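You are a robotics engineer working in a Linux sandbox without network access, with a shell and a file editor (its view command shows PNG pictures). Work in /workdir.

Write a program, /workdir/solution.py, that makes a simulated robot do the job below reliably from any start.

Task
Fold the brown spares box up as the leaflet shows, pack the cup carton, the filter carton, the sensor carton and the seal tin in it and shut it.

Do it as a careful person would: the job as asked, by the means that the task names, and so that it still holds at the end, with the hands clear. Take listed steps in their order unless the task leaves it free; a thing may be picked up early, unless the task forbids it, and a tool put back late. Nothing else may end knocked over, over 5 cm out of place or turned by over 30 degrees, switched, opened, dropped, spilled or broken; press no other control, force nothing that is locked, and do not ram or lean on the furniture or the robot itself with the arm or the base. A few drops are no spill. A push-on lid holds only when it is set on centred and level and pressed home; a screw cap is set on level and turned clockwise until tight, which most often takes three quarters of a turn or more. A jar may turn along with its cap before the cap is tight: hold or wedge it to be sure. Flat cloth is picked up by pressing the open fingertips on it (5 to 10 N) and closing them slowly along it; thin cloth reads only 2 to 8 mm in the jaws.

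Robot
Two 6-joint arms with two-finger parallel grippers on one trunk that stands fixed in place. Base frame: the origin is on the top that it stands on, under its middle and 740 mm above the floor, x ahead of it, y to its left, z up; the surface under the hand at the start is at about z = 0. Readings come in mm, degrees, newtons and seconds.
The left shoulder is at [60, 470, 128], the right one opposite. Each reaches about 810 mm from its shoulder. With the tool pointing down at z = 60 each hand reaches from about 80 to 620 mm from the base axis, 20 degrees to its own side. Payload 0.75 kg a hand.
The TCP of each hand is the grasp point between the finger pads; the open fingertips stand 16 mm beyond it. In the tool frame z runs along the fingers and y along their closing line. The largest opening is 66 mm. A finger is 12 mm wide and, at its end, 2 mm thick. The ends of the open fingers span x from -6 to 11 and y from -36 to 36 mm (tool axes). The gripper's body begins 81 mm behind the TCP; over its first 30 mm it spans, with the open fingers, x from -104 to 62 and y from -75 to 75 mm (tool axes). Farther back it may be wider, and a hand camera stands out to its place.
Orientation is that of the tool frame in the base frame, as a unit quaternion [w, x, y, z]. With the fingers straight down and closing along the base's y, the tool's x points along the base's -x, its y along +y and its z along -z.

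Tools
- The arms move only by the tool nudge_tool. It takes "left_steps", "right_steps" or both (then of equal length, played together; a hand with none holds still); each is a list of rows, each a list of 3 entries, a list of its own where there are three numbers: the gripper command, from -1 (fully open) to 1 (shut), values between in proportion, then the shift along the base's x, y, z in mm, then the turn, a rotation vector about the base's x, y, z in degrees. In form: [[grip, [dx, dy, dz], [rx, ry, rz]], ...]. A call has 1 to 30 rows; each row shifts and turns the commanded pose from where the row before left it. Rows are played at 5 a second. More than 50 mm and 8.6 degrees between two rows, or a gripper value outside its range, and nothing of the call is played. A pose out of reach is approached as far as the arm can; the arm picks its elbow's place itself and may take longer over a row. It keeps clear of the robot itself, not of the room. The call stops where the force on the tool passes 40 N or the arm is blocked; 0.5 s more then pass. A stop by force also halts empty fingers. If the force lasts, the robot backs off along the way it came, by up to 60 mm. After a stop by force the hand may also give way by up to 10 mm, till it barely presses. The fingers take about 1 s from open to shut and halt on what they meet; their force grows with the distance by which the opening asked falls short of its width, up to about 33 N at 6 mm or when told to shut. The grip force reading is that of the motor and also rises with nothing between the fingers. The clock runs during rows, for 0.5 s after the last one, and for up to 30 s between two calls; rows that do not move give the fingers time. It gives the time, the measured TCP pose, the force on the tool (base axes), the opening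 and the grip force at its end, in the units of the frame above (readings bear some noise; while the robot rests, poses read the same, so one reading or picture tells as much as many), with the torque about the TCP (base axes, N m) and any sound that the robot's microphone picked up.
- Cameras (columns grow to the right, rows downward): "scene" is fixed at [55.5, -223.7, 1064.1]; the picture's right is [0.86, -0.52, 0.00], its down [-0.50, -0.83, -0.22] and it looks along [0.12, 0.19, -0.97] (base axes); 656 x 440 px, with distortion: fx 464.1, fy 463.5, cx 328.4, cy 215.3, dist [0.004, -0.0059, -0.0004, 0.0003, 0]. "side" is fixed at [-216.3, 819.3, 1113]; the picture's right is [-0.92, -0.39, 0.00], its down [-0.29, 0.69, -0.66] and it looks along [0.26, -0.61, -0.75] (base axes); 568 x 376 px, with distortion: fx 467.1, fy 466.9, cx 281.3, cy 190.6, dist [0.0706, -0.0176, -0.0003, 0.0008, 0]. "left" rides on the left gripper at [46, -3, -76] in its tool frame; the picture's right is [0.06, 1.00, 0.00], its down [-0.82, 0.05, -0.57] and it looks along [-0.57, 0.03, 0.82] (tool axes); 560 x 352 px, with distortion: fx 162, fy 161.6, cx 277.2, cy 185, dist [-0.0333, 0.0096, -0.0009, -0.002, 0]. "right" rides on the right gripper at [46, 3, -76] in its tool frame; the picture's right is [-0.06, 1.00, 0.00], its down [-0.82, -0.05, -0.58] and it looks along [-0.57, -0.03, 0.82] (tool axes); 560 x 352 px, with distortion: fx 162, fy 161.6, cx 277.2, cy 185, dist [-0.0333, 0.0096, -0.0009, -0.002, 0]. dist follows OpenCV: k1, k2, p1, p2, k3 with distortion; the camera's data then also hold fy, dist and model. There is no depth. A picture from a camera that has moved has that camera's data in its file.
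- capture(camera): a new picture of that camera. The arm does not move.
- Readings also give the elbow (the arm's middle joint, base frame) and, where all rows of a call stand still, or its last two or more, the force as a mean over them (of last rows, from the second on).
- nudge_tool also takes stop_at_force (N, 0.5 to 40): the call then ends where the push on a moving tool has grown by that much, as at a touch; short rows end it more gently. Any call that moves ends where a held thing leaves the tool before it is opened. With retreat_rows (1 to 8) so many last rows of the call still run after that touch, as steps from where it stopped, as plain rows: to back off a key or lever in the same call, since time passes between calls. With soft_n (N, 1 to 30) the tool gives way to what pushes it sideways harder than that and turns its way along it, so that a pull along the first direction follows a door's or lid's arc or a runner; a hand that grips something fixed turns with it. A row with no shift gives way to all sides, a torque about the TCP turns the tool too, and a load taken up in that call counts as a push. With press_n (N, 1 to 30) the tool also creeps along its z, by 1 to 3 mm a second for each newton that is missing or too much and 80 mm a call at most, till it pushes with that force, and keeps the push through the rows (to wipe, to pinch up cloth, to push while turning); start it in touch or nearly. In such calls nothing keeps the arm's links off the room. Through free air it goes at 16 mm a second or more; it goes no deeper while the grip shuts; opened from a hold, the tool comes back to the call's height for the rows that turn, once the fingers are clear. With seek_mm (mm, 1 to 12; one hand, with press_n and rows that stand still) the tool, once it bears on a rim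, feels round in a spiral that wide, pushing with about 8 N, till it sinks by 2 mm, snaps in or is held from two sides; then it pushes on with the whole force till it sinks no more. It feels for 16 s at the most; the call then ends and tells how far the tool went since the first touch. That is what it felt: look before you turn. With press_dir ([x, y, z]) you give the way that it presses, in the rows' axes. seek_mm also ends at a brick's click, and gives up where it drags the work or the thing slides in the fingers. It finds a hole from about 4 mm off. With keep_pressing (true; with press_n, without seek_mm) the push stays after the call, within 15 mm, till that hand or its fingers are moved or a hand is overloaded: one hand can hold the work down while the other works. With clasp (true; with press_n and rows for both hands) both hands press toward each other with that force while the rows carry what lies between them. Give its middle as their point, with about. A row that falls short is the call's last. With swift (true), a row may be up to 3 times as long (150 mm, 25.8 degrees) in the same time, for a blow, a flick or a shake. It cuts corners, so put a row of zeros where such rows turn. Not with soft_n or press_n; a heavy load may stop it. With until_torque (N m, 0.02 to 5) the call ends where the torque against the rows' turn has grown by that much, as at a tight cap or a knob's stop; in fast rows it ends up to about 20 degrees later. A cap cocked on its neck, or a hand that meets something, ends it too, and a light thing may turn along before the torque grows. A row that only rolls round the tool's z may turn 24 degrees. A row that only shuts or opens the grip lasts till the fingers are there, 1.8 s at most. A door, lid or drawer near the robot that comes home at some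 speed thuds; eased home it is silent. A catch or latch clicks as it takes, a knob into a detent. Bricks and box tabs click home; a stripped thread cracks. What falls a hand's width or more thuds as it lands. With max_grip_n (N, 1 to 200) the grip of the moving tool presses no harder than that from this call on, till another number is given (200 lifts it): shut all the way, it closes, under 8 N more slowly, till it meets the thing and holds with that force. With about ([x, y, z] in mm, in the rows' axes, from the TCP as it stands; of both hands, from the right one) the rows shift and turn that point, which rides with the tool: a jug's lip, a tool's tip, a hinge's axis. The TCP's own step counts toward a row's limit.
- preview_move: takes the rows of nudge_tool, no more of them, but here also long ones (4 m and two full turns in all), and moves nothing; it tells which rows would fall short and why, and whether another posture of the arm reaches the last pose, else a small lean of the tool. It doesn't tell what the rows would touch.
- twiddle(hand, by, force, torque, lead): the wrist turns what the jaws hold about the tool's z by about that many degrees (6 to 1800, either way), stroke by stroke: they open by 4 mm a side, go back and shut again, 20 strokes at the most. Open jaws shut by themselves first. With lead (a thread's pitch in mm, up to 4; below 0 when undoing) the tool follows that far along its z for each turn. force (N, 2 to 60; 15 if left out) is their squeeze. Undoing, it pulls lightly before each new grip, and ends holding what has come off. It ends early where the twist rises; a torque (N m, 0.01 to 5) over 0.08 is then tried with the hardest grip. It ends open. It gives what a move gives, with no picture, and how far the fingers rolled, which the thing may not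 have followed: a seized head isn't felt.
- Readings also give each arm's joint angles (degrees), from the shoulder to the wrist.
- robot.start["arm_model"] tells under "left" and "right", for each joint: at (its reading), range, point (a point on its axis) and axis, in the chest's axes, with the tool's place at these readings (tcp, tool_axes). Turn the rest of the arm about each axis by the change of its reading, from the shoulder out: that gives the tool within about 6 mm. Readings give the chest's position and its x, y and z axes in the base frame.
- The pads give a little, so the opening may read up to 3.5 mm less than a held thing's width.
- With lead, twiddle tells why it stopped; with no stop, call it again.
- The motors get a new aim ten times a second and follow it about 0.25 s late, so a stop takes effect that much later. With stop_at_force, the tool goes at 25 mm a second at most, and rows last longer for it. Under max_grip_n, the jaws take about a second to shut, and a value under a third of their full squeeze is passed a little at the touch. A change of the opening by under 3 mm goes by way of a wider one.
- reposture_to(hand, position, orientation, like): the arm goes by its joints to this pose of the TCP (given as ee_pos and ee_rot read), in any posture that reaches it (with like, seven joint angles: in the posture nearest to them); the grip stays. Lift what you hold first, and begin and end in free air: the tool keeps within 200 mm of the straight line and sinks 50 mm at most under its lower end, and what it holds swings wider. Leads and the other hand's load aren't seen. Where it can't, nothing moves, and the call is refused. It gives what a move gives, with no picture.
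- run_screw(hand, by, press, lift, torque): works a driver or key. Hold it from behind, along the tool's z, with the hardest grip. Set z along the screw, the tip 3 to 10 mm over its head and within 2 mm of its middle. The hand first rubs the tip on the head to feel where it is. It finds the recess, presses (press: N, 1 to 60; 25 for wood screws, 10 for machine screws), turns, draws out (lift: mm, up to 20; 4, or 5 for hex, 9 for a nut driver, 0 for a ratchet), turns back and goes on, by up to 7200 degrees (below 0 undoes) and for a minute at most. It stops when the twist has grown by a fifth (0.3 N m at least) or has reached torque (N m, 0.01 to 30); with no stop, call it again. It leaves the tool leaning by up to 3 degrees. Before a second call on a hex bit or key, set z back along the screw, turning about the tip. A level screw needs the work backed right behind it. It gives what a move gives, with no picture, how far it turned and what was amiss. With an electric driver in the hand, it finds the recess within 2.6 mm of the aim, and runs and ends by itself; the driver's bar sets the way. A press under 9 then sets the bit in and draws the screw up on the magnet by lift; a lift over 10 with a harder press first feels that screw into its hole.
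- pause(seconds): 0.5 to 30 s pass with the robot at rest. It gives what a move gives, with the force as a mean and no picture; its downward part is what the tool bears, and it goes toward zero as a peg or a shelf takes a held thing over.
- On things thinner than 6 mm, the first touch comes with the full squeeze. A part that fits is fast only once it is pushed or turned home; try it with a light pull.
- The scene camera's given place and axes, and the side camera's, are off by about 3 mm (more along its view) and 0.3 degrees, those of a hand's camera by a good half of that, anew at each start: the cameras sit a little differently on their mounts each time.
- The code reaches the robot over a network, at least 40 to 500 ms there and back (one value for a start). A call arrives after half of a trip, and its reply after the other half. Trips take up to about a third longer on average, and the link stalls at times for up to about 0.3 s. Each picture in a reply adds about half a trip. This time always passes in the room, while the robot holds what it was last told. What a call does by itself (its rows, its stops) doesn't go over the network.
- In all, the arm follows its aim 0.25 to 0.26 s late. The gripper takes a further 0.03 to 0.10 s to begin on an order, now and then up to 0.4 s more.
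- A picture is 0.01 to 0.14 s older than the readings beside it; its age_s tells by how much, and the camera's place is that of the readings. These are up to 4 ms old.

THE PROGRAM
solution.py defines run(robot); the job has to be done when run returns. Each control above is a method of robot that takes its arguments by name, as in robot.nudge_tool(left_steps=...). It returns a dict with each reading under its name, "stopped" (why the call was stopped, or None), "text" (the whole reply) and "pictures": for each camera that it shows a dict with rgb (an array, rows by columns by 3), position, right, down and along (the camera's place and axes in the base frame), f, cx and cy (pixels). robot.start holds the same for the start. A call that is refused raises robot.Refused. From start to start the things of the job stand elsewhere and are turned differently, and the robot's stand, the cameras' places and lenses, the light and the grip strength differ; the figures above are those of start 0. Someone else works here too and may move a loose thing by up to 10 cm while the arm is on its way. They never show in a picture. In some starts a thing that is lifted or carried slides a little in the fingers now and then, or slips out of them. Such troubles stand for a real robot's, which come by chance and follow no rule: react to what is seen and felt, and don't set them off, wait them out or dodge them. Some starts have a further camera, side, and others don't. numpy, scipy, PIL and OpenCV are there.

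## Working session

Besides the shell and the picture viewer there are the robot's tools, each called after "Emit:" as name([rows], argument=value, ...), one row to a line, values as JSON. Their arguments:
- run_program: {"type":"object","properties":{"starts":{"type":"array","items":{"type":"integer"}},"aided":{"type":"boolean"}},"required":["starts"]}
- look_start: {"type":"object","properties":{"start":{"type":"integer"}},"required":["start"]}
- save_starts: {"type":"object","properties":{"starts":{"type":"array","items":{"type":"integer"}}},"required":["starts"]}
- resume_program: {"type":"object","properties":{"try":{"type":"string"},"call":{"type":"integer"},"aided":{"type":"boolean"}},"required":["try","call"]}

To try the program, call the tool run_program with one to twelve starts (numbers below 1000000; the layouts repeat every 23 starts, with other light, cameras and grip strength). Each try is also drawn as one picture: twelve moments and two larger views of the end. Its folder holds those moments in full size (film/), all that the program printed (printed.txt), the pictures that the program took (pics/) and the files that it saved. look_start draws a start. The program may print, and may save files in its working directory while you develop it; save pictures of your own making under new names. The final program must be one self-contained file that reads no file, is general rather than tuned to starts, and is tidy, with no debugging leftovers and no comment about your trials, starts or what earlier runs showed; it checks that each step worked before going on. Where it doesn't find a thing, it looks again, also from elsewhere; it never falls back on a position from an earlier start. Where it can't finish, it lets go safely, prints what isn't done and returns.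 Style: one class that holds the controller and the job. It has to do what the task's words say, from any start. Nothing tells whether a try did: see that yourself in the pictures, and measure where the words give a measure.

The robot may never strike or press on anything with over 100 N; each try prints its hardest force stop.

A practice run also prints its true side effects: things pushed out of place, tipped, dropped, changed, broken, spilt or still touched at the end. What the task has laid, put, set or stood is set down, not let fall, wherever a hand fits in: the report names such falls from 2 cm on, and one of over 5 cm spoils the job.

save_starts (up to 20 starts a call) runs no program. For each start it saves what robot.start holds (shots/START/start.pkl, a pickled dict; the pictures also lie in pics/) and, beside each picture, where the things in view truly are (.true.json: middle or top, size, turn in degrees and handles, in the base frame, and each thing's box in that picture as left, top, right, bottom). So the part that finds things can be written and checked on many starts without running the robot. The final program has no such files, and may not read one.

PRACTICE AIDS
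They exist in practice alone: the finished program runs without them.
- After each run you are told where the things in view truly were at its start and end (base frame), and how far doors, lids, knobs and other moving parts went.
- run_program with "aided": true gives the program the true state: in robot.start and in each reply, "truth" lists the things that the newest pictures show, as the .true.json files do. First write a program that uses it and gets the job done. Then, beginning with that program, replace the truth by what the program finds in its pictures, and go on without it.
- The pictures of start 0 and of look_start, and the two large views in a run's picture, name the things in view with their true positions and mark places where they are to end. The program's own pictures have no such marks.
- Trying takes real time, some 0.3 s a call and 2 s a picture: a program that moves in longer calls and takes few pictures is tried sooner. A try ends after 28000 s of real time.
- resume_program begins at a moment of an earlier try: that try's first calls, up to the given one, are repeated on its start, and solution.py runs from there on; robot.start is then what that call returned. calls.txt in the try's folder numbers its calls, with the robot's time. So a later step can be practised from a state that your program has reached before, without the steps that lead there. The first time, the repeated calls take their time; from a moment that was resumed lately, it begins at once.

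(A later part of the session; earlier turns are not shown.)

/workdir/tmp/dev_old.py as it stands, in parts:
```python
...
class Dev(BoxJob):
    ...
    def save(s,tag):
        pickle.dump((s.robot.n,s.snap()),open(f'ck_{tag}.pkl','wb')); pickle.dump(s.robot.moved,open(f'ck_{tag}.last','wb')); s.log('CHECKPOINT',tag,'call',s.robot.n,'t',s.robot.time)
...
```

```bash
cd /workdir && cmp solution.py tmp/solution_071.py && echo same && ls runs | tail -15 && cat runs/071_start231/printed.txt && ls runs/071_start231 && ls runs/071_start231/pics | head -80 && wc -l src/*.py
```

```text
same
070_start309
070_start310
070_start316
071_start227
071_start228
071_start229
071_start230
071_start231
071_start237
071_start244
071_start245
071_start246
071_start247
071_start248
071_start249
Trying again to calibrate a hand: the left hand's pictures do not suit the blank.
Trying again to calibrate a hand: the left hand's pictures do not suit the blank.
Trying again to fold and lock the front wall: the tabs of the inner wall did not click.
Trying again to fold and lock the front wall: the tabs of the inner wall did not click.
Trying again to fold and lock the front wall: the right hand does not hold the folded front wall.
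Trying again to fold and lock the front wall: the tabs of the inner wall did not click.
Stopped, because the tabs of the inner wall did not click. Not done: fold and lock the front wall; raise the back wall; square the back wall; fold a wing in; fold a wing in; fold the flap; pack the cup carton; pack the filter carton; pack the sensor carton; pack the seal tin; shut the lid.
calls.txt
film
film.png
pics
printed.txt
solution.py
000_left.json
000_left.png
000_right.json
000_right.png
000_scene.json
000_scene.png
000_side.json
000_side.png
006_scene.json
006_scene.png
007_side.json
007_side.png
011_left.json
011_left.png
015_left.json
015_left.png
018_left.json
018_left.png
021_scene.json
021_scene.png
022_side.json
022_side.png
027_scene.json
027_scene.png
028_side.json
028_side.png
029_scene.json
029_scene.png
030_side.json
030_side.png
034_left.json
034_left.png
037_left.json
037_left.png
041_left.json
041_left.png
043_scene.json
043_scene.png
044_side.json
044_side.png
049_scene.json
049_scene.png
050_side.json
050_side.png
051_scene.json
051_scene.png
052_side.json
052_side.png
056_left.json
056_left.png
059_left.json
059_left.png
063_left.json
063_left.png
065_scene.json
065_scene.png
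066_side.json
066_side.png
070_right.json
070_right.png
074_right.json
074_right.png
077_right.json
077_right.png
080_scene.json
080_scene.png
081_side.json
081_side.png
098_scene.json
098_scene.png
100_right.json
100_right.png
117_scene.json
117_scene.png
119_right.json
119_right.png
133_scene.json
133_scene.png
135_right.json
135_right.png
   157 src/a_head.py
   243 src/b_arm.py
   313 src/c_see.py
   115 src/c_zfind.py
   211 src/d_room.py
   145 src/d_zseat.py
   240 src/e_fold.py
   194 src/f_lid.py
   214 src/g_job.py
  1832 total
```

View /workdir/runs/071_start231/film.png

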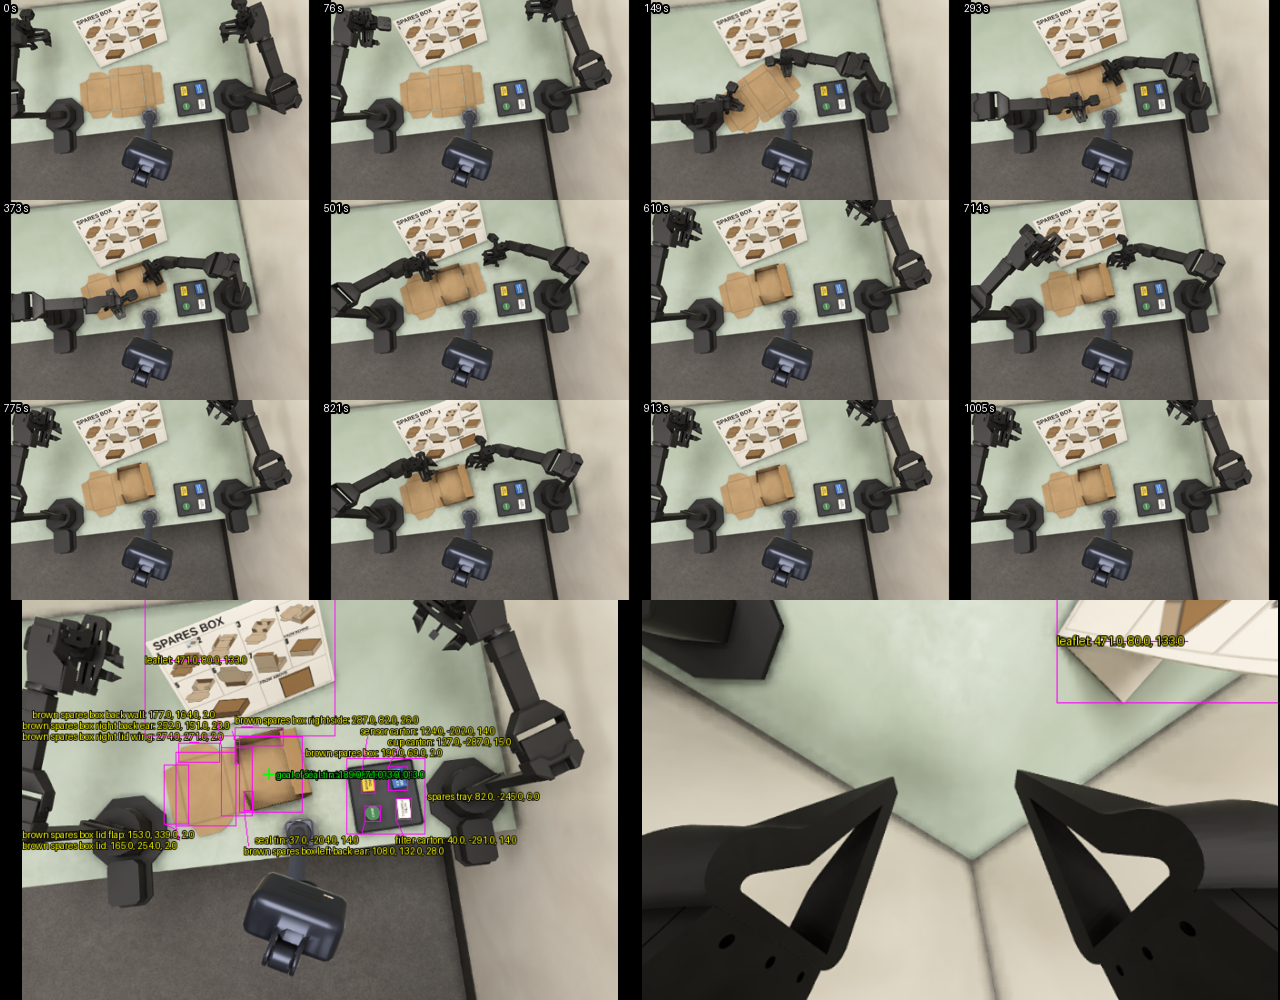

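```bash
cd /workdir && cat src/a_head.py src/c_see.py src/d_zseat.py
```

```text
"""Folds the brown spares box as its leaflet shows, packs the four spares in it and shuts it.

Everything is worked out in a frame in which the lid of the flat blank points to the left arm;
where it points to the right arm, readings, pictures and commands are mirrored.
Box frame: origin under the middle of the floor, x across the box, y toward the lid, z up.
"""
import re
from collections import namedtuple
from contextlib import suppress
from itertools import product

import cv2
import numpy as np
from scipy.ndimage import map_coordinates
from scipy.spatial.distance import cdist
from scipy.spatial.transform import Rotation

HANDS = ("left", "right")
OTHER = {"left": "right", "right": "left"}
SIGN = {"left": -1, "right": 1}
MIRROR = np.diag([1.0, -1.0, 1.0])
FLANGE = np.array([[0.0, 0.0, 1.0], [0.0, 1.0, 0.0], [-1.0, 0.0, 0.0]])
LIMITS = np.radians([[-170, 170], [-50, 66], [24, 174], [-170, 170], [14, 122], [-170, 170]])
ENDS = np.radians([[-173, 173], [-100, 68.5], [5, 176.5], [-173, 173], [-100, 124.5], [-173, 173]])
UPRIGHT = np.radians([0.0, 0.0, 90.0, 0.0, 80.0, 0.0])
REST = np.radians([52.0, -6.0, 84.0, 0.0, 95.0, 0.0])
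OPENING = 66.0
TIP = np.array([3.4, 0.0, 16.0])
STIFFNESS = np.array([115.0, 360.0, 290.0, 60.0, 140.0, 30.0])
LAG = np.array([[0.2, -0.05, 0.2, 0.2, 0.2, 0.25], [-0.2, -0.75, -0.95, -0.2, -0.4, -0.1]])

# Balls (x, y, z, radius) in the tool frame that enclose a finger, from its inner face, and the rest of the hand.
FINGER = np.array([[3, 2, 11, 5], [2, 4, 0, 9], [0, 9, -20, 14], [0, 15, -42, 21], [0, 16, -64, 23]], float)
PALM = np.array([[x, y, -92, 22] for x in (-22, 17) for y in (-57, -20, 20, 57)]
                + [[50, 0, -84, 16], [-60, 0, -118, 30], [-95, 0, -124, 32]]
                + [[0, 0, z, 40] for z in (-130, -165, -200)], float)
CARD = 3.0
TABLE = np.array([175.0, 184.0, 168.0])
SPARES = {"cup carton": (56.0, 38.0, 22.0), "filter carton": (54.0, 34.0, 20.0),
          "sensor carton": (52.0, 32.0, 20.0), "seal tin": (42.0, 42.0, 19.0)}
BERTHS = {"cup carton": (38.0, 29.0), "filter carton": (-37.0, 30.0), "sensor carton": (38.0, -21.0), "seal tin": (-39.0, -21.0)}
TRAY = 4.0
# The figures on either half of the leaflet: distance from its middle line and from its foot, width, height.
FIGURES = [(101.0, 48.0, 92.0, 68.0)] + [(x, y, 70.0, 50.0) for x in (51.0, 152.0) for y in (137.0, 225.0)]
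TRIES = 5
LEANS = [(closing, across) for across in (0, 8, 16) for closing in (-1, 1)]

# stage of the work: (best pose of the box, the yaws that it may have)
SEATS = {"flat": ((205.0, 95.0, 0.0), range(-4, 11, 2)), "lid": ((195.0, 0.0, 3.0), range(1, 6))}

# name: (parent, first end of the crease, second end, the rest of the outline), all on the flat blank.
# Going from the first end to the second, the panel lies to the left, so a positive turn lifts it.
PANELS = {
    "floor": (None, (-96.5, -71.5), (96.5, -71.5), [(96.5, 71.5), (-96.5, 71.5)]),
    "front": ("floor", (97.0, -71.5), (-97.0, -71.5), [(-97.0, -120.0), (97.0, -120.0)]),
    "rim": ("front", (93.5, -120.0), (-93.5, -120.0), [(-93.2, -126.7), (93.2, -126.7)]),
    "inner": ("rim", (93.2, -126.7), (-93.2, -126.7), [(-90.5, -172.0), (90.5, -172.0)]),
    "back": ("floor", (-96.0, 71.5), (96.0, 71.5), [(96.0, 119.5), (-96.0, 119.5)]),
    "lid": ("back", (-92.0, 119.5), (92.0, 119.5), [(92.0, 252.8), (-92.0, 252.8)]),
    "flap": ("lid", (-87.0, 252.8), (87.0, 252.8), [(75.0, 292.5), (-75.0, 292.5)]),
    "side+": ("floor", (96.5, 68.5), (96.5, -68.5), [(144.7, -68.5), (144.7, 68.5)]),
    "front ear+": ("side+", (142.3, -68.5), (100.0, -68.5), [(100.0, -128.3), (132.5, -128.3), (142.3, -107.0)]),
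    "back ear+": ("side+", (100.0, 68.5), (142.3, 68.5), [(142.3, 103.0), (133.5, 123.5), (100.0, 123.5)]),
    "wing+": ("lid", (92.0, 244.5), (92.0, 125.5),
              [(101.0, 128.5), (112.0, 139.0), (123.0, 153.0), (132.5, 168.0), (132.5, 229.5)]),
}
PANELS.update({
    name[:-1] + "-": (parent.replace("+", "-"), (-b[0], b[1]), (-a[0], a[1]), [(-x, y) for x, y in rest[::-1]])
    for name, (parent, a, b, rest) in PANELS.items() if name.endswith("+")})
CREASES = [name for name in PANELS if name != "floor"]

# Layout of the estimated state. An arm: joint offsets, shift and turn of its foot, sag of three
# joints, shift and turn of its camera. A fixed camera: shift and turn. The box: x, y, yaw. (mm, degrees)
SPREAD = {
    "left": [1.0, 1.0, 1.0, 3.0, 2.0, 2.0, 3.0, 3.0, 1.5, 0.4, 0.4, 0.2, 0.3, 0.4, 0.2, 2.0, 1.6, 2.2, 0.2, 0.2, 0.2],
    "scene": [3.0, 3.0, 5.0, 0.35, 0.35, 0.35],
    "box": [100.0, 100.0, 30.0],
}
SPREAD.update(right=SPREAD["left"], side=SPREAD["scene"], **{name: [0.3] for name in CREASES})
WANDER = [0.3] * 6 + [1.0] * 3 + [0.0] * 12
SLOT = {}
for _name, _spread in SPREAD.items():
    _first = sum(len(v) for v in SLOT.values())
    SLOT[_name] = np.arange(_first, _first + len(_spread))


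def turn(vector):
    """Rotation matrix of a rotation vector in degrees."""
    return cv2.Rodrigues(np.radians(np.asarray(vector, float)))[0]


def turn_of(matrix):
    """Rotation vector in degrees of a rotation matrix."""
    return Rotation.from_matrix(matrix).as_rotvec(degrees=True)


def about(axis, angle):
    """Rotation matrix about the x, y or z axis (0, 1, 2) by an angle in radians."""
    c, s = np.cos(angle), np.sin(angle)
    if axis == 0:
        return np.array([[1, 0, 0], [0, c, -s], [0, s, c]])
    if axis == 1:
        return np.array([[c, 0, s], [0, 1, 0], [-s, 0, c]])
    return np.array([[c, -s, 0], [s, c, 0], [0, 0, 1]])


def unit(vector):
    vector = np.asarray(vector, float)
    return vector / (np.linalg.norm(vector, axis=-1, keepdims=True) + 1e-12)


def aim(along, closing):
    """Tool orientation with the fingers along one direction and their closing line nearest another."""
    z = unit(along)
    y = unit(closing - np.dot(closing, z) * z)
    return np.array([np.cross(y, z), y, z]).T


def lean(across, along, closing):
    """Orientation of a tool that points down, its body leaning toward +x and +y by these angles."""
    return aim([-np.tan(np.radians(across)), -np.tan(np.radians(along)), -1.0], np.asarray(closing, float))


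Stop = namedtuple("Stop", "point rotation finger opening push", defaults=[(0.0, 0.0, 0.0)])
Spare = namedtuple("Spare", "middle yaw size")
Leaflet = namedtuple("Leaflet", "share foot yaw pose")


class Trouble(Exception):
    """A step that cannot be carried out."""


class BoxJob:
    """The controller of both arms, the estimate of where everything is, and the job itself."""

    def __init__(self, robot):
        self.robot = robot
        self.mirrored = False
        spread = np.concatenate([SPREAD[name] for name in SLOT])
        self.state = np.zeros(len(spread))
        self.cover = np.diag(spread ** 2)
        self.joints, self.width, self.force = {}, {}, {}
        self.order, self.goal, self.adrift = {}, {}, set()
        self.grip = {hand: OPENING for hand in HANDS}
        self.way = {hand: np.zeros(6) for hand in HANDS}
        self.lead = {hand: np.zeros(6) for hand in HANDS}
        self.lag = {hand: LAG.copy() for hand in HANDS}
        self.pushing = {hand: np.zeros(3) for hand in HANDS}
        self.clicks = 0
        self.holding, self.way_down = {}, {}
        self.tries = 0
        self.colours = {}
        self.leaflet = None
        self.spares, self.packed = {}, set()
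        self.fixed = [name for name in ("scene", "side") if name in robot.start["pictures"]]
        self.edges = self.edge_points()
        self.read(robot.start)

    # ------------------------------------------------------------------ pictures

    def view_of(self, name, picture):
        """A picture with its camera's data, in the working frame."""
        rgb, cx, dist = picture["rgb"], picture["cx"], np.array(picture.get("dist", np.zeros(5)), float)
        position = np.array(picture["position"], float)
        rotation = Rotation.from_matrix(np.array([picture["right"], picture["down"], picture["along"]]).T).as_matrix()
        if self.mirrored:
            rgb, cx, dist = rgb[:, ::-1], rgb.shape[1] - 1 - cx, dist * [1, 1, 1, -1, 1]
            position, rotation = MIRROR @ position, MIRROR @ rotation @ np.diag([-1.0, 1.0, 1.0])
        view = {"name": name, "dist": dist, "position": position, "rotation": rotation, "jolt": np.zeros(6),
                "focus": np.array([picture["f"], picture.get("fy", picture["f"])]), "middle": np.array([cx, picture["cy"]]),
                "joints": dict(self.joints)}
        if name in HANDS:
            tcp, axes = self.chain(name, self.joints[name])[:2]
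            view.update(position=axes.T @ (position - tcp), rotation=axes.T @ rotation)
        rgb = cv2.GaussianBlur(np.ascontiguousarray(rgb, np.float32), (0, 0), 0.6)
        rgb = rgb * self.gain(view, rgb)
        light = rgb.mean(2)
        red, green = (rgb[..., 0] - rgb[..., 1]) / (light + 20.0), (rgb[..., 1] - rgb[..., 2]) / (light + 20.0)
        brown = red + 0.3 * green
        card = 1.0 * ((brown > 0.16) & (light > 40.0)) - 1.0 * ((brown < 0.12) & (light > 115.0))
        view.update(rgb=rgb, light=light, red=red, green=green, brown=brown, card=card)
        return view

    def gain(self, view, rgb):
        """Gains that give the table its usual colour, from the greenest of what a camera's first pictures show around the box."""
        name = self.real(view["name"])
        colours = self.colours.get(name, np.zeros((0, 3)))
        if len(colours) < 1500:
            pixels = self.project(view, self.camera(view), np.array(list(product(range(0, 340, 8), range(-400, 400, 8), [0.0]))))
            around = 1 - cv2.dilate(self.silhouette({**view, "light": rgb[..., 0]}, self.state).astype(np.uint8), np.ones((15, 15)))
            seen = np.stack([self.sample(rgb[..., band] * around, pixels, 0.0) for band in range(3)], 1)
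            colours = self.colours[name] = np.vstack([colours, seen[(seen.mean(1) > 70.0) & (seen.max(1) < 248.0)]])
        if len(colours) < 50:
            return 1.0
        colours = colours[colours.mean(1) > 0.7 * np.percentile(colours.mean(1), 95)]
        order = np.argsort(colours[:, 0] / colours[:, 1])
        return TABLE / np.median(colours[order[len(order) // 20:len(order) // 4]], 0)

    def capture(self, name):
        if name in HANDS:
            self.wait(0.5)
        return self.view_of(name, self.robot.capture(camera=self.real(name))["pictures"][self.real(name)])

    def camera(self, view, state=None):
        """True place and axes of the camera that took a picture."""
        state = self.state if state is None else state
        name = view["name"]
        error = state[SLOT[name]][-6:]
        position, rotation = view["position"] + error[:3], turn(error[3:]) @ view["rotation"]
        if name in HANDS:
            tcp, axes = self.tool(name, view["joints"][name], state)
            position, rotation = tcp + axes @ position, axes @ rotation
        return position + view["jolt"][:3], turn(view["jolt"][3:]) @ rotation

    @staticmethod
    def project(view, camera, points):
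        """Pixels of points; NaN for points far outside the field of view."""
        local = (points - camera[0]) @ camera[1]
        depth = np.where(local[..., 2] > 5.0, local[..., 2], np.nan)
        x, y = local[..., 0] / depth, local[..., 1] / depth
        k, r2 = view["dist"], x * x + y * y
        scale = 1.0 + k[0] * np.minimum(r2, 5.0) + k[1] * np.minimum(r2, 5.0) ** 2
        return np.stack([x * scale + 2 * k[2] * x * y + k[3] * (r2 + 2 * x * x),
                         y * scale + k[2] * (r2 + 2 * y * y) + 2 * k[3] * x * y], -1) * view["focus"] + view["middle"]

    @staticmethod
    def sample(image, pixels, outside=np.nan):
        pixels = np.nan_to_num(pixels, nan=-9.0)
        return map_coordinates(image, [pixels[..., 1], pixels[..., 0]], order=1, cval=outside)

    def see_fingers(self, view):
        """Learns how a hand's camera sits on its mount from where its picture shows the fingertips."""
        hand, steps = view["name"], np.arange(-7.0, 7.1, 0.25)
        slot = SLOT[hand][-6:]

        def pixels(error, y):
            camera = view["position"] + error[:3], turn(error[3:]) @ view["rotation"]
            return self.project(view, camera, np.array([[x, y, TIP[2]] for x in (0.5, 2.5, 4.5, 6.5)]))

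        for y in (self.width[hand] / 2, -self.width[hand] / 2):
            error = self.state[slot]
            edge = pixels(error, y)
            inward = unit(pixels(error, 0.9 * y) - edge)
            profile = self.sample(view["light"], edge[:, None] + steps[:, None] * inward[:, None]).mean(0)
            rise = np.gradient(profile)
            near = np.abs(steps - steps[rise.argmax()]) <= 2.0
            if np.ptp(profile[near]) > 55.0:
                slope = np.zeros(len(self.state))
                slope[slot] = [((pixels(error + 0.01 * way, y) - edge) * inward).sum(1).mean() / 0.01 for way in np.eye(6)]
                gain = self.cover @ slope / (slope @ self.cover @ slope + 0.3 ** 2)
                self.state = self.state + gain * np.average(steps, weights=near * np.maximum(rise, 0.0) ** 2)
                self.cover = self.cover - np.outer(gain, slope @ self.cover)

    # ------------------------------------------------------------------ the model of the box

    @staticmethod
    def outline(name):
        _, a, b, rest = PANELS[name]
        return np.array([a, b] + rest)

    def edge_points(self):
        """Points along every panel's outline: panel, place on the blank, outward direction."""
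        panel, points, normals = [], [], []
        for index, name in enumerate(PANELS):
            corners = self.outline(name)
            for a, b in zip(corners, np.roll(corners, -1, 0)):
                length = np.linalg.norm(b - a)
                if length > 12.0:
                    along = (b - a) / length
                    for distance in np.linspace(3.0, length - 3.0, int(length / 4.5)):
                        panel.append(index)
                        points.append([*(a + along * distance), CARD / 2])
                        normals.append([along[1], -along[0], 0.0])
        return np.array(panel), np.array(points), np.array(normals)

    def frames(self, state=None, local=False):
        """For each panel the shift and rotation that take its points on the blank to where they are."""
        state = self.state if state is None else state
        frames = {"floor": (np.zeros(3), np.eye(3)) if local else self.box_pose(state)}
        for name in CREASES:
            parent, a, b, _ = PANELS[name]
            pivot = np.array([*a, CARD / 2])
            fold = turn(unit([b[0] - a[0], b[1] - a[1], 0.0]) * state[SLOT[name][0]])
            shift, rotation = frames[parent]
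            frames[name] = (shift + rotation @ (pivot - fold @ pivot), rotation @ fold)
        return frames

    def hits(self, frames, eye, targets):
        """Per panel and sight line, how far along the line from the eye to the target it is met (inf if not)."""
< truncated lines 290-357 >
...point's pixel along its normal with the state, and with a jolt of the camera."""
        camera, points, frames = edges["camera"], edges["points"], edges["frames"]
        slope = np.stack([((self.project(view, camera, points + 0.1 * axis) - edges["pixels"]) * edges["outward"]).sum(1)
                          for axis in np.eye(3)], 1) / 0.1
        by_camera = -np.concatenate([slope, np.radians(np.cross(points - camera[0], slope))], 1)
        by_state = np.zeros((len(points), len(state)))
        for index in SLOT[view["name"]]:
            moved = self.camera(view, state + 0.01 * (np.arange(len(state)) == index))
            by_state[:, index] = by_camera @ np.concatenate([moved[0] - camera[0], turn_of(moved[1] @ camera[1].T)]) / 0.01
        by_state[:, SLOT["box"][:2]] = slope[:, :2]
        by_state[:, SLOT["box"][2]] = np.radians(np.cross(points - frames["floor"][0], slope))[:, 2]
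        for index, name in enumerate(PANELS):
            mine = edges["panel"] == index
            while name != "floor":
                parent, a, b, _ = PANELS[name]
                shift, rotation = frames[name]
                lever = np.cross(points[mine] - shift - rotation @ [*a, CARD / 2], slope[mine])
                by_state[mine, SLOT[name][0]] = np.radians(lever @ rotation @ unit([b[0] - a[0], b[1] - a[1], 0.0]))
                name = parent
        return by_state, by_camera

    def fit(self, views, radii=(8, 5, 3, 2)):
        """Fits the state to the card's edges in these pictures, looking for them within so many pixels."""
        size = len(self.state)
        total = size + 6 * len(views)
        prior = np.zeros((total, total))
        prior[:size, :size] = np.linalg.inv(self.cover)
        jolts = [[0.7] * 3 + [0.15] * 3 if view["name"] in HANDS else [0.5] * 3 + [0.02] * 3 for view in views]
        prior[size:, size:] = np.diag(1.0 / np.ravel(jolts) ** 2)
        change = np.zeros(total)
        for radius in radii:
            slopes, offsets = [], []
            state = self.state + change[:size]
            for index, view in enumerate(views):
                view["jolt"] = change[size + 6 * index:size + 6 * index + 6]
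                edges = self.seen_edges(view, state)
                offset, found = self.edge_offsets(view, edges, radius)
                by_state, by_camera = self.edge_slopes(view, edges, state)
                slope = np.zeros((len(offset), total))
                slope[:, :size], slope[:, size + 6 * index:size + 6 * index + 6] = by_state, by_camera
                slopes.append(slope[found])
                offsets.append(offset[found])
            slope, offset = np.nan_to_num(np.concatenate(slopes)), np.concatenate(offsets)
            step, noise = np.zeros(total), max(1.0, radius / 2.5)
            for scale in (3.0, 2.0, 1.5, 1.0, 1.0, 1.0):
                weight = 1.0 / (1.0 + ((offset - slope @ step) / (scale * noise)) ** 2) ** 2 / (1.3 * noise) ** 2
                information = prior + slope.T @ (slope * weight[:, None])
                step = np.linalg.solve(information, slope.T @ (weight * offset) - prior @ change)
            change += step
        self.state = self.state + change[:size]
        self.cover = np.linalg.inv(information)[:size, :size]

    def loosen(self, **spreads):
        """Allows for things having moved."""
        for name, spread in spreads.items():
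            slot = SLOT[name]
            self.cover[slot, slot] += np.square(spread)

    def mismatch(self, views):
        """The share of the box's silhouette in which the pictures show something else."""
        covered = np.concatenate([view["card"][self.silhouette(view, self.state)] for view in views])
        return ((covered < 0).sum() + 1) / ((covered != 0).sum() + 1)

    def measure(self, views, name, *next_ones):
        """Tries a crease at all angles, with the next one turning back as far: (gain in card that is explained, best angles)."""
        shift, rotation = self.frames()[name]
        middle = shift + rotation @ [*PANELS[name][1], 0.0] / 2 + rotation @ [*PANELS[name][2], 0.0] / 2
        grains = [max(np.linalg.norm(self.camera(view)[0] - middle), 120.0) / view["focus"][0] for view in views]

        def angles(angle):
            return {name: angle, **{other: self.angle(other) + self.angle(name) - angle for other in next_ones}}

        def area(angle):
            state = self.shaped(angles(angle))
            return sum(view["card"][self.silhouette(view, state)].sum() * grain ** 2 for view, grain in zip(views, grains))

        best = max(np.arange(0.0, 112.0, 3.0), key=area)
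        return (abs(best - self.angle(name)) > 4.0) * (area(best) - area(self.angle(name))) / len(views), angles(best)

    def look(self, *hands, doubtful=()):
        """Fits the estimate to new pictures and gives how far the box has moved.
        The doubtful creases may stand at any angle, and so may the half raised back wall, which sags at a touch."""
        fixed = [self.capture(name) for name in (self.fixed if doubtful or not hands else self.fixed[:1])]
        views = fixed + [self.capture(hand) for hand in hands]
        self.loosen(box=[4.0, 4.0, 1.5], **{hand: WANDER for hand in hands},
                    **{name: [6.0 if name in doubtful else 1.5] for name in CREASES
                       if name in doubtful or name in ("back", "lid") and self.angle(name) > 5.0})
        start, cover = self.state.copy(), self.cover

        def refit(angles, pose):
            self.state, self.cover = start.copy(), cover
            self.assume({**angles, "box": pose})
            self.fit(views)

        self.fit(views)
        doubtful = sorted({*doubtful, *["back"] * (10.0 < self.angle("back") < 60.0)})
        trials = [(name,) for name in doubtful] + [(PANELS[name][0], name) for name in doubtful if PANELS[name][0] in doubtful]
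        for _ in range(2 * len(doubtful)):
            gain, angles = max((self.measure(views, *names) for names in trials), key=lambda entry: entry[0])
            if gain < 250.0:
                break
            refit({name: angles.get(name, self.angle(name)) for name in doubtful}, start[SLOT["box"]])
        fits = [(0.8 * self.mismatch(fixed), self.state, self.cover)]
        for shape in (start, self.state) if self.mismatch(fixed) > 0.07 else ():
            self.state = shape.copy()
            refit({name: self.angle(name) for name in doubtful}, self.find_box(fixed, start[SLOT["box"]], 150.0, 50)[1])
            fits.append((self.mismatch(fixed), self.state, self.cover))
        _, self.state, self.cover = min(fits, key=lambda entry: entry[0])
        return self.offset(self.state[SLOT["box"]], start[SLOT["box"]])

    @staticmethod
    def offset(pose, other):
        """How far the corners of the box lie apart in two poses, roughly."""
        return np.hypot(np.linalg.norm(pose[:2] - other[:2]), 2.5 * (pose[2] - other[2]))

    # ------------------------------------------------------------------ getting ready

    def begin(self):
        """Finds out which way the blank lies, and takes over the arms where they stand."""
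        pictures = self.robot.start["pictures"]
        share, pose = self.find_box([self.view_of(name, pictures[name]) for name in self.fixed])
        self.mirrored = bool(np.cos(np.radians(pose[2])) < 0.0)
        self.read(self.robot.start)
        views = [self.view_of(name, pictures[name]) for name in self.fixed]
        self.assume({"box": self.find_box(views)[1]})
        for view in views:
            self.find_leaflet(view)
        for hand in HANDS:
            self.reposture(hand, self.joints[hand] - np.radians([0.0, 2.0, 0.0, 0.0, 0.0, 0.0]))
        self.park()
        views = [self.capture(name) for name in self.fixed]
        share, pose = self.find_box(views)
        if share < 0.4 or abs(pose[2]) > 90.0:
            raise Trouble("the flat blank is not to be seen")
        self.assume({"box": pose})
        self.fit(views)
        for view in views if self.leaflet else views + [self.capture(hand) for hand in HANDS]:
            self.find_leaflet(view)
        self.survey(views)

    def park(self):
        """Swings both arms aside, the one that is farther in first."""
        for hand in sorted(HANDS, key=lambda hand: -self.goal[hand][0]):
            self.withdraw(hand, 20.0)

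    def survey(self, views, names=SPARES, least=0.66):
        """Looks for spares all over the table, in one picture after the other."""
        for name in names:
            any(self.find_spare(name, view, np.array([170.0, -170.0]), 320.0, least) for view in views)

    def calibrate(self, hand):
        """Looks at the blank from a few postures, to learn where the hand truly is for its readings."""
        views = []
        for u, tilt, roll in ((0.0, 25, 75), (50.0, 8, 0), (20.0, 20, -75), (20.0, 30, 20)):
            spot = (u, 20.0 - 80.0 * SIGN[hand])
            stop = Stop(np.array([*spot, 125.0]), self.homeward(hand, spot, tilt, 0, roll), 0, OPENING)
            if len(views) < 3 and self.swept(hand, [stop])[1] > 25.0:
                self.travel(hand, self.posture(hand, stop), OPENING)
                views.append(self.capture(hand))
                self.see_fingers(views[-1])
        self.withdraw(hand, 20.0)
        if not views or self.look() > 10.0:
            raise Trouble("the blank could not be looked at from near by")
        kept = (self.state, self.cover)
        self.fit(views, (30, 22, 15, 10, 6, 4, 3, 2))
        if self.mismatch(views) > 0.04 * (1 + self.tries):
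            self.state, self.cover = kept
            raise Trouble(f"the {self.real(hand)} hand's pictures do not suit the blank")

    def gaps(self, corners, pose):
        """How far these corners of the box would stay, at a pose, from the pole, the tray and the leaflet."""
        points = corners @ about(2, np.radians(pose[2])).T + [*pose[:2], 0.0]
        gaps = [np.hypot(points[:, 0], points[:, 1]).min() - 50.0]
        gaps += [np.linalg.norm(points[:, :2] - middle, axis=1).min() - 55.0
                 for name, (middle, *_) in self.spares.items() if name not in self.packed and not self.in_box(name)]
        return np.array(gaps + [self.off_leaflet(points).min()])

    def seat(self, stage):
        """The pose near the best one for a stage of the work that leaves room to the things around."""
        best, yaws = SEATS[stage]
        corners = np.array([[*corner, 0.0] for name in PANELS for corner in self.outline(name)])
        if self.clicks:
            corners = corners[(corners[:, 1] > 69.0) | (np.abs(corners[:, :2]) < [97.0, 72.0]).all(1)]

        def cost(pose):
            return 6.0 * np.square(np.maximum(18.0 - self.gaps(corners, pose), 0.0)).sum() + self.offset(pose, np.array(best)) ** 2

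        return min(map(np.array, product(np.arange(175.0, 221.0, 5.0), best[1] + np.arange(-15.0, 21.0, 5.0), yaws)), key=cost)

    def make_room(self, hand, plans):
        """Where all of these plans are cramped, brings the box to the nearest pose that gives one of them room."""
        start, best = self.state[SLOT["box"]].copy(), (0.0, None)
        corners = self.placed(self.frames(local=True))[0]

        def room(pose):
            self.assume({"box": pose})
            return max(self.swept(hand, plan)[1] for plan in plans)

        if room(start) > 4.0:
            return
        shifts = product(range(-24, 25, 12), range(-30, 31, 15), range(-15, 26, 5))
        for pose in sorted((start + shift for shift in shifts), key=lambda pose: self.offset(pose, start)):
            if best[0] < 16.0 and pose[0] < 222.0 and self.gaps(corners, pose).min() > 6.0 and room(pose - [0, 0, 2.5]) > best[0]:
                best = max(best, (min(room(pose - [0, 0, 2.5]), room(pose + [0, 0, 2.5])), pose), key=lambda entry: entry[0])
        self.assume({"box": start})
        self.log("make_room", start, best)
        if best[1] is not None:
            self.bring_box(best[1], 6.0)

    def slide_blank(self, target):
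        """Presses on the blank with both hands and slides it to a pose."""
        start, ways = self.state[SLOT["box"]].copy(), []
        for hand, spots in (("left", product((60.0, 0.0), (220.0, 160.0, 100.0, 50.0))), ("right", product((40.0,), (-150.0, -95.0, -45.0, 0.0)))):
            holds = self.holds(hand, spots, [{}])
            self.assume({"box": target})
            ends = [self.swept(hand, [stop, stop._replace(point=stop.point - 60.0 * stop.rotation[:, 2])])[1] for stop, _, _ in holds]
            self.assume({"box": start})
            ways.append([(stop, balls, min(room, end)) for (stop, balls, room), end in zip(holds, ends) if min(room, end) > 0.0])
        room, *stops = max(((min(left[2], right[2], self.apart(left[1], right[1]), 15.0) + 0.01 * (left[0].point[1] - right[0].point[1]),
                             left[0], right[0]) for left, right in product(*ways)), key=lambda entry: entry[0], default=(-np.inf,))
        self.log("slide", np.round(room), [stop.point for stop in stops])
        if room < 0.0:
            return
        for hand, stop in zip(HANDS, stops):
            self.hold(hand, stop, 17.0)
        for pose in np.linspace(start, target, int(self.offset(start, target) / 25.0) + 2)[1:]:
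            before = [self.place(*stop[:4])[0] for stop in stops]
            self.assume({"box": pose})
            ways = [self.box_pose()[1].T @ unit(self.place(*stop[:4])[0] - old) for stop, old in zip(stops, before)]
            self.move_both(*[stop._replace(push=5.0 * way - [0.0, 0.0, 17.0]) for stop, way in zip(stops, ways)], 6.0)
        for hand in HANDS:
            self.let_go(hand)

    def draw_box(self, target):
        """Pinches the front wall with a hand that reaches it, and draws the box to a pose."""
        def plan(closing):
            pinch = Stop(np.array([0.0, -68.2, 28.0]), lean(0, 0, [0, closing, 0]), 0, 0.0)
            return [pinch._replace(point=pinch.point + [0.0, 0.0, 50.0], opening=34.0), pinch._replace(opening=34.0), pinch]

        hand = "right" if any(self.swept("right", plan(closing))[0] for closing in (1, -1)) else "left"
        self.withdraw(OTHER[hand])
        stops = self.prepare(hand, plan)
        self.move(hand, stops[1:2], 15.0, True)
        self.move(hand, stops[2:] * 4)
        self.check_grip(hand, "front wall", 10.0)
        self.assume({"box": target})
        self.move(hand, stops[2:], 9.0)
        self.release(hand, 34.0)

    def bring_box(self, target, tolerance):
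        """Brings the box to a pose, unless it is as near to it as the tolerance."""
        for limit in (tolerance, min(tolerance + 4.0, 11.0), 14.0):
            if self.offset(self.state[SLOT["box"]], target) < limit:
                return
            (self.draw_box if self.clicks else self.slide_blank)(target)
            self.loosen(box=[8.0, 8.0, 4.0])
            self.look("right")
        if self.offset(self.state[SLOT["box"]], target) > 25.0:
            raise Trouble("the box does not slide into place")
```

```bash
cd /workdir && python3 - <<'E'
from PIL import Image
import glob
d='runs/071_start231/pics/'
fs=['011_left','015_left','018_left','070_right','074_right','077_right']
ims=[Image.open(d+f+'.png') for f in fs]
w,h=ims[0].size
im=Image.new('RGB',(w*3,h*2))
for i,x in enumerate(ims): im.paste(x,((i%3)*w,(i//3)*h))
im.save('tmp/v.png')
E
cat tmp/lf.py | head -40; sed -n 125,200p src/c_see.py
```

```text
import sys; sys.path.insert(0,'/workdir')
from dev import *
import json
def pic(f):
    p=json.load(open(f[:-4]+'.json')); p['rgb']=np.array(Image.open(f).convert('RGB')); return p
def begin(d, quiet=False):
    st=dict(shot(0)); P=sorted(glob.glob(d+'/pics/*.png'))
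    st['pictures']={f.split('_')[-1][:-4]:pic(f) for f in P if '/000_' in f}
    j=Dev(Fake(st),False); logs=[]; j.log=lambda *a: logs.append(a)
    views=[j.view_of(n,st['pictures'][n]) for n in j.fixed]
    share,pose=j.find_box(views); j.mirrored=bool(np.cos(np.radians(pose[2]))<0)
    views=[j.view_of(n,st['pictures'][n]) for n in j.fixed]
    j.assume({'box':j.find_box(views)[1]}); j.find_leaflet(views[0])
    views=[j.view_of(n,pic([f for f in P if f.endswith(n+'.png')][1])) for n in j.fixed]
    j.assume({'box':j.find_box(views)[1]}); j.fit(views); j.find_leaflet(views[0])
    return j,views,logs
if __name__=='__main__':
    for d in sorted(glob.glob('runs/068_*')):
        j,views,logs=begin(d)
        print(d[-3:],[np.round(np.array(l[1:],float),2).tolist() for l in logs if l[0]=='leaflet'])
            pivot = np.array([*a, CARD / 2])
            fold = turn(unit([b[0] - a[0], b[1] - a[1], 0.0]) * state[SLOT[name][0]])
            shift, rotation = frames[parent]
            frames[name] = (shift + rotation @ (pivot - fold @ pivot), rotation @ fold)
        return frames

    def hits(self, frames, eye, targets):
        """Per panel and sight line, how far along the line from the eye to the target it is met (inf if not)."""
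        reach = np.full((len(PANELS), len(targets)), np.inf)
        for index, name in enumerate(PANELS):
            shift, rotation = frames[name]
            start, lines = (eye - shift) @ rotation, (targets - eye) @ rotation
            corners = self.outline(name)
            sides = np.roll(corners, -1, 0) - corners
            normals = np.stack([sides[:, 1], -sides[:, 0]], 1)
            slopes = np.concatenate([lines[:, :2] @ normals.T, lines[:, 2:], -lines[:, 2:]], 1)
            gaps = np.concatenate([((corners - start[:2]) * normals).sum(1), [CARD - start[2], start[2]]])
            cuts = gaps / np.where(np.abs(slopes) < 1e-9, 1e-9, slopes)
            enter = np.where(slopes <= -1e-9, cuts, 0.0).max(1)
            leave = np.where(slopes > -1e-9, cuts, np.inf).min(1)
            reach[index] = np.where(enter < leave, enter, np.inf)
        return reach

    def placed(self, frames):
        """The edge points where they now are, and the rotation of the panel of each."""
        panel, points, _ = self.edges
        shifts, rotations = (np.array([frames[name][part] for name in PANELS])[panel] for part in (0, 1))
        return shifts + np.einsum("nij,nj->ni", rotations, points), rotations

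    def silhouette(self, view, state):
        """The pixels of a picture that the box should cover."""
        points, rotations = self.placed(self.frames(state))
        pixels = self.project(view, self.camera(view, state), points[:, None] + rotations[:, None, :, 2] * [[-CARD / 2], [CARD / 2]])
        mask = np.zeros(view["light"].shape, np.uint8)
        for index in range(len(PANELS)):
            mine = pixels[(self.edges[0] == index)[:, None] & np.isfinite(pixels[..., 0])]
            if len(mine) > 2:
                cv2.fillConvexPoly(mask, cv2.convexHull(np.int32(4 * np.clip(mine, -4000, 4000))), 1, shift=2)
        return mask > 0

    def seen_edges(self, view, state):
        """The model's edge points that a camera sees, with their pixels, outward directions and what lies behind."""
        camera, frames = self.camera(view, state), self.frames(state)
        panel, (points, rotations) = self.edges[0], self.placed(frames)
        normals, faces = np.einsum("nij,nj->ni", rotations, self.edges[2]), rotations[:, :, 2]
        along = np.cross(faces, normals)
        across = unit(np.cross(along, points - camera[0]))
        across *= np.sign((across * normals).sum(1))[:, None]
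        points = points + faces * (CARD / 2 * np.sign((across * faces).sum(1)))[:, None]
        pixels = self.project(view, camera, points)
        height, width = view["light"].shape
        keep = np.all((pixels > 2) & (pixels < [width - 3, height - 3]), 1)
        panel, points, along, across, pixels = panel[keep], points[keep], along[keep], across[keep], pixels[keep]
        grain = np.linalg.norm(points - camera[0], axis=1)[:, None] / view["focus"][0]
        behind = self.hits(frames, camera[0], points + across * np.maximum(2.0 * grain, 1.5)).min(0)
        tangent = unit(self.project(view, camera, points + along) - pixels)
        outward = np.stack([tangent[:, 1], -tangent[:, 0]], 1)
        outward *= np.sign(((self.project(view, camera, points + across) - pixels) * outward).sum(1))[:, None]
        return {"panel": panel, "points": points, "pixels": pixels, "outward": outward, "behind": behind,
                "camera": camera, "frames": frames}

    def edge_offsets(self, view, edges, radius):
        """How far out along its normal the card truly ends at each edge point, and whether that was seen."""
        steps = np.arange(-radius - 1.5, radius + 1.6, 0.5)
        lines = edges["pixels"][:, None] + steps[None, :, None] * edges["outward"][:, None]
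        brown, light = self.sample(view["brown"], lines), self.sample(view["light"], lines, 0.0)
        drop = np.nan_to_num(brown[:, :-6] - brown[:, 6:])
        drop[np.minimum(light[:, :-6], light[:, 6:]) < 62.0] = 0.0
        best = drop.argmax(1)
        found = (drop.max(1) > 0.08) & (best > 0) & (best < drop.shape[1] - 1) & np.isinf(edges["behind"])
        best, rows = np.clip(best, 1, drop.shape[1] - 2), np.arange(len(best))
        a, b, c = drop[rows, best - 1], drop[rows, best], drop[rows, best + 1]
        return steps[3:-3][best] + 0.25 * (a - c) / np.minimum(a - 2 * b + c, -1e-6), found

    def edge_slopes(self, view, edges, state):
        """Change of each edge point's pixel along its normal with the state, and with a jolt of the camera."""
```

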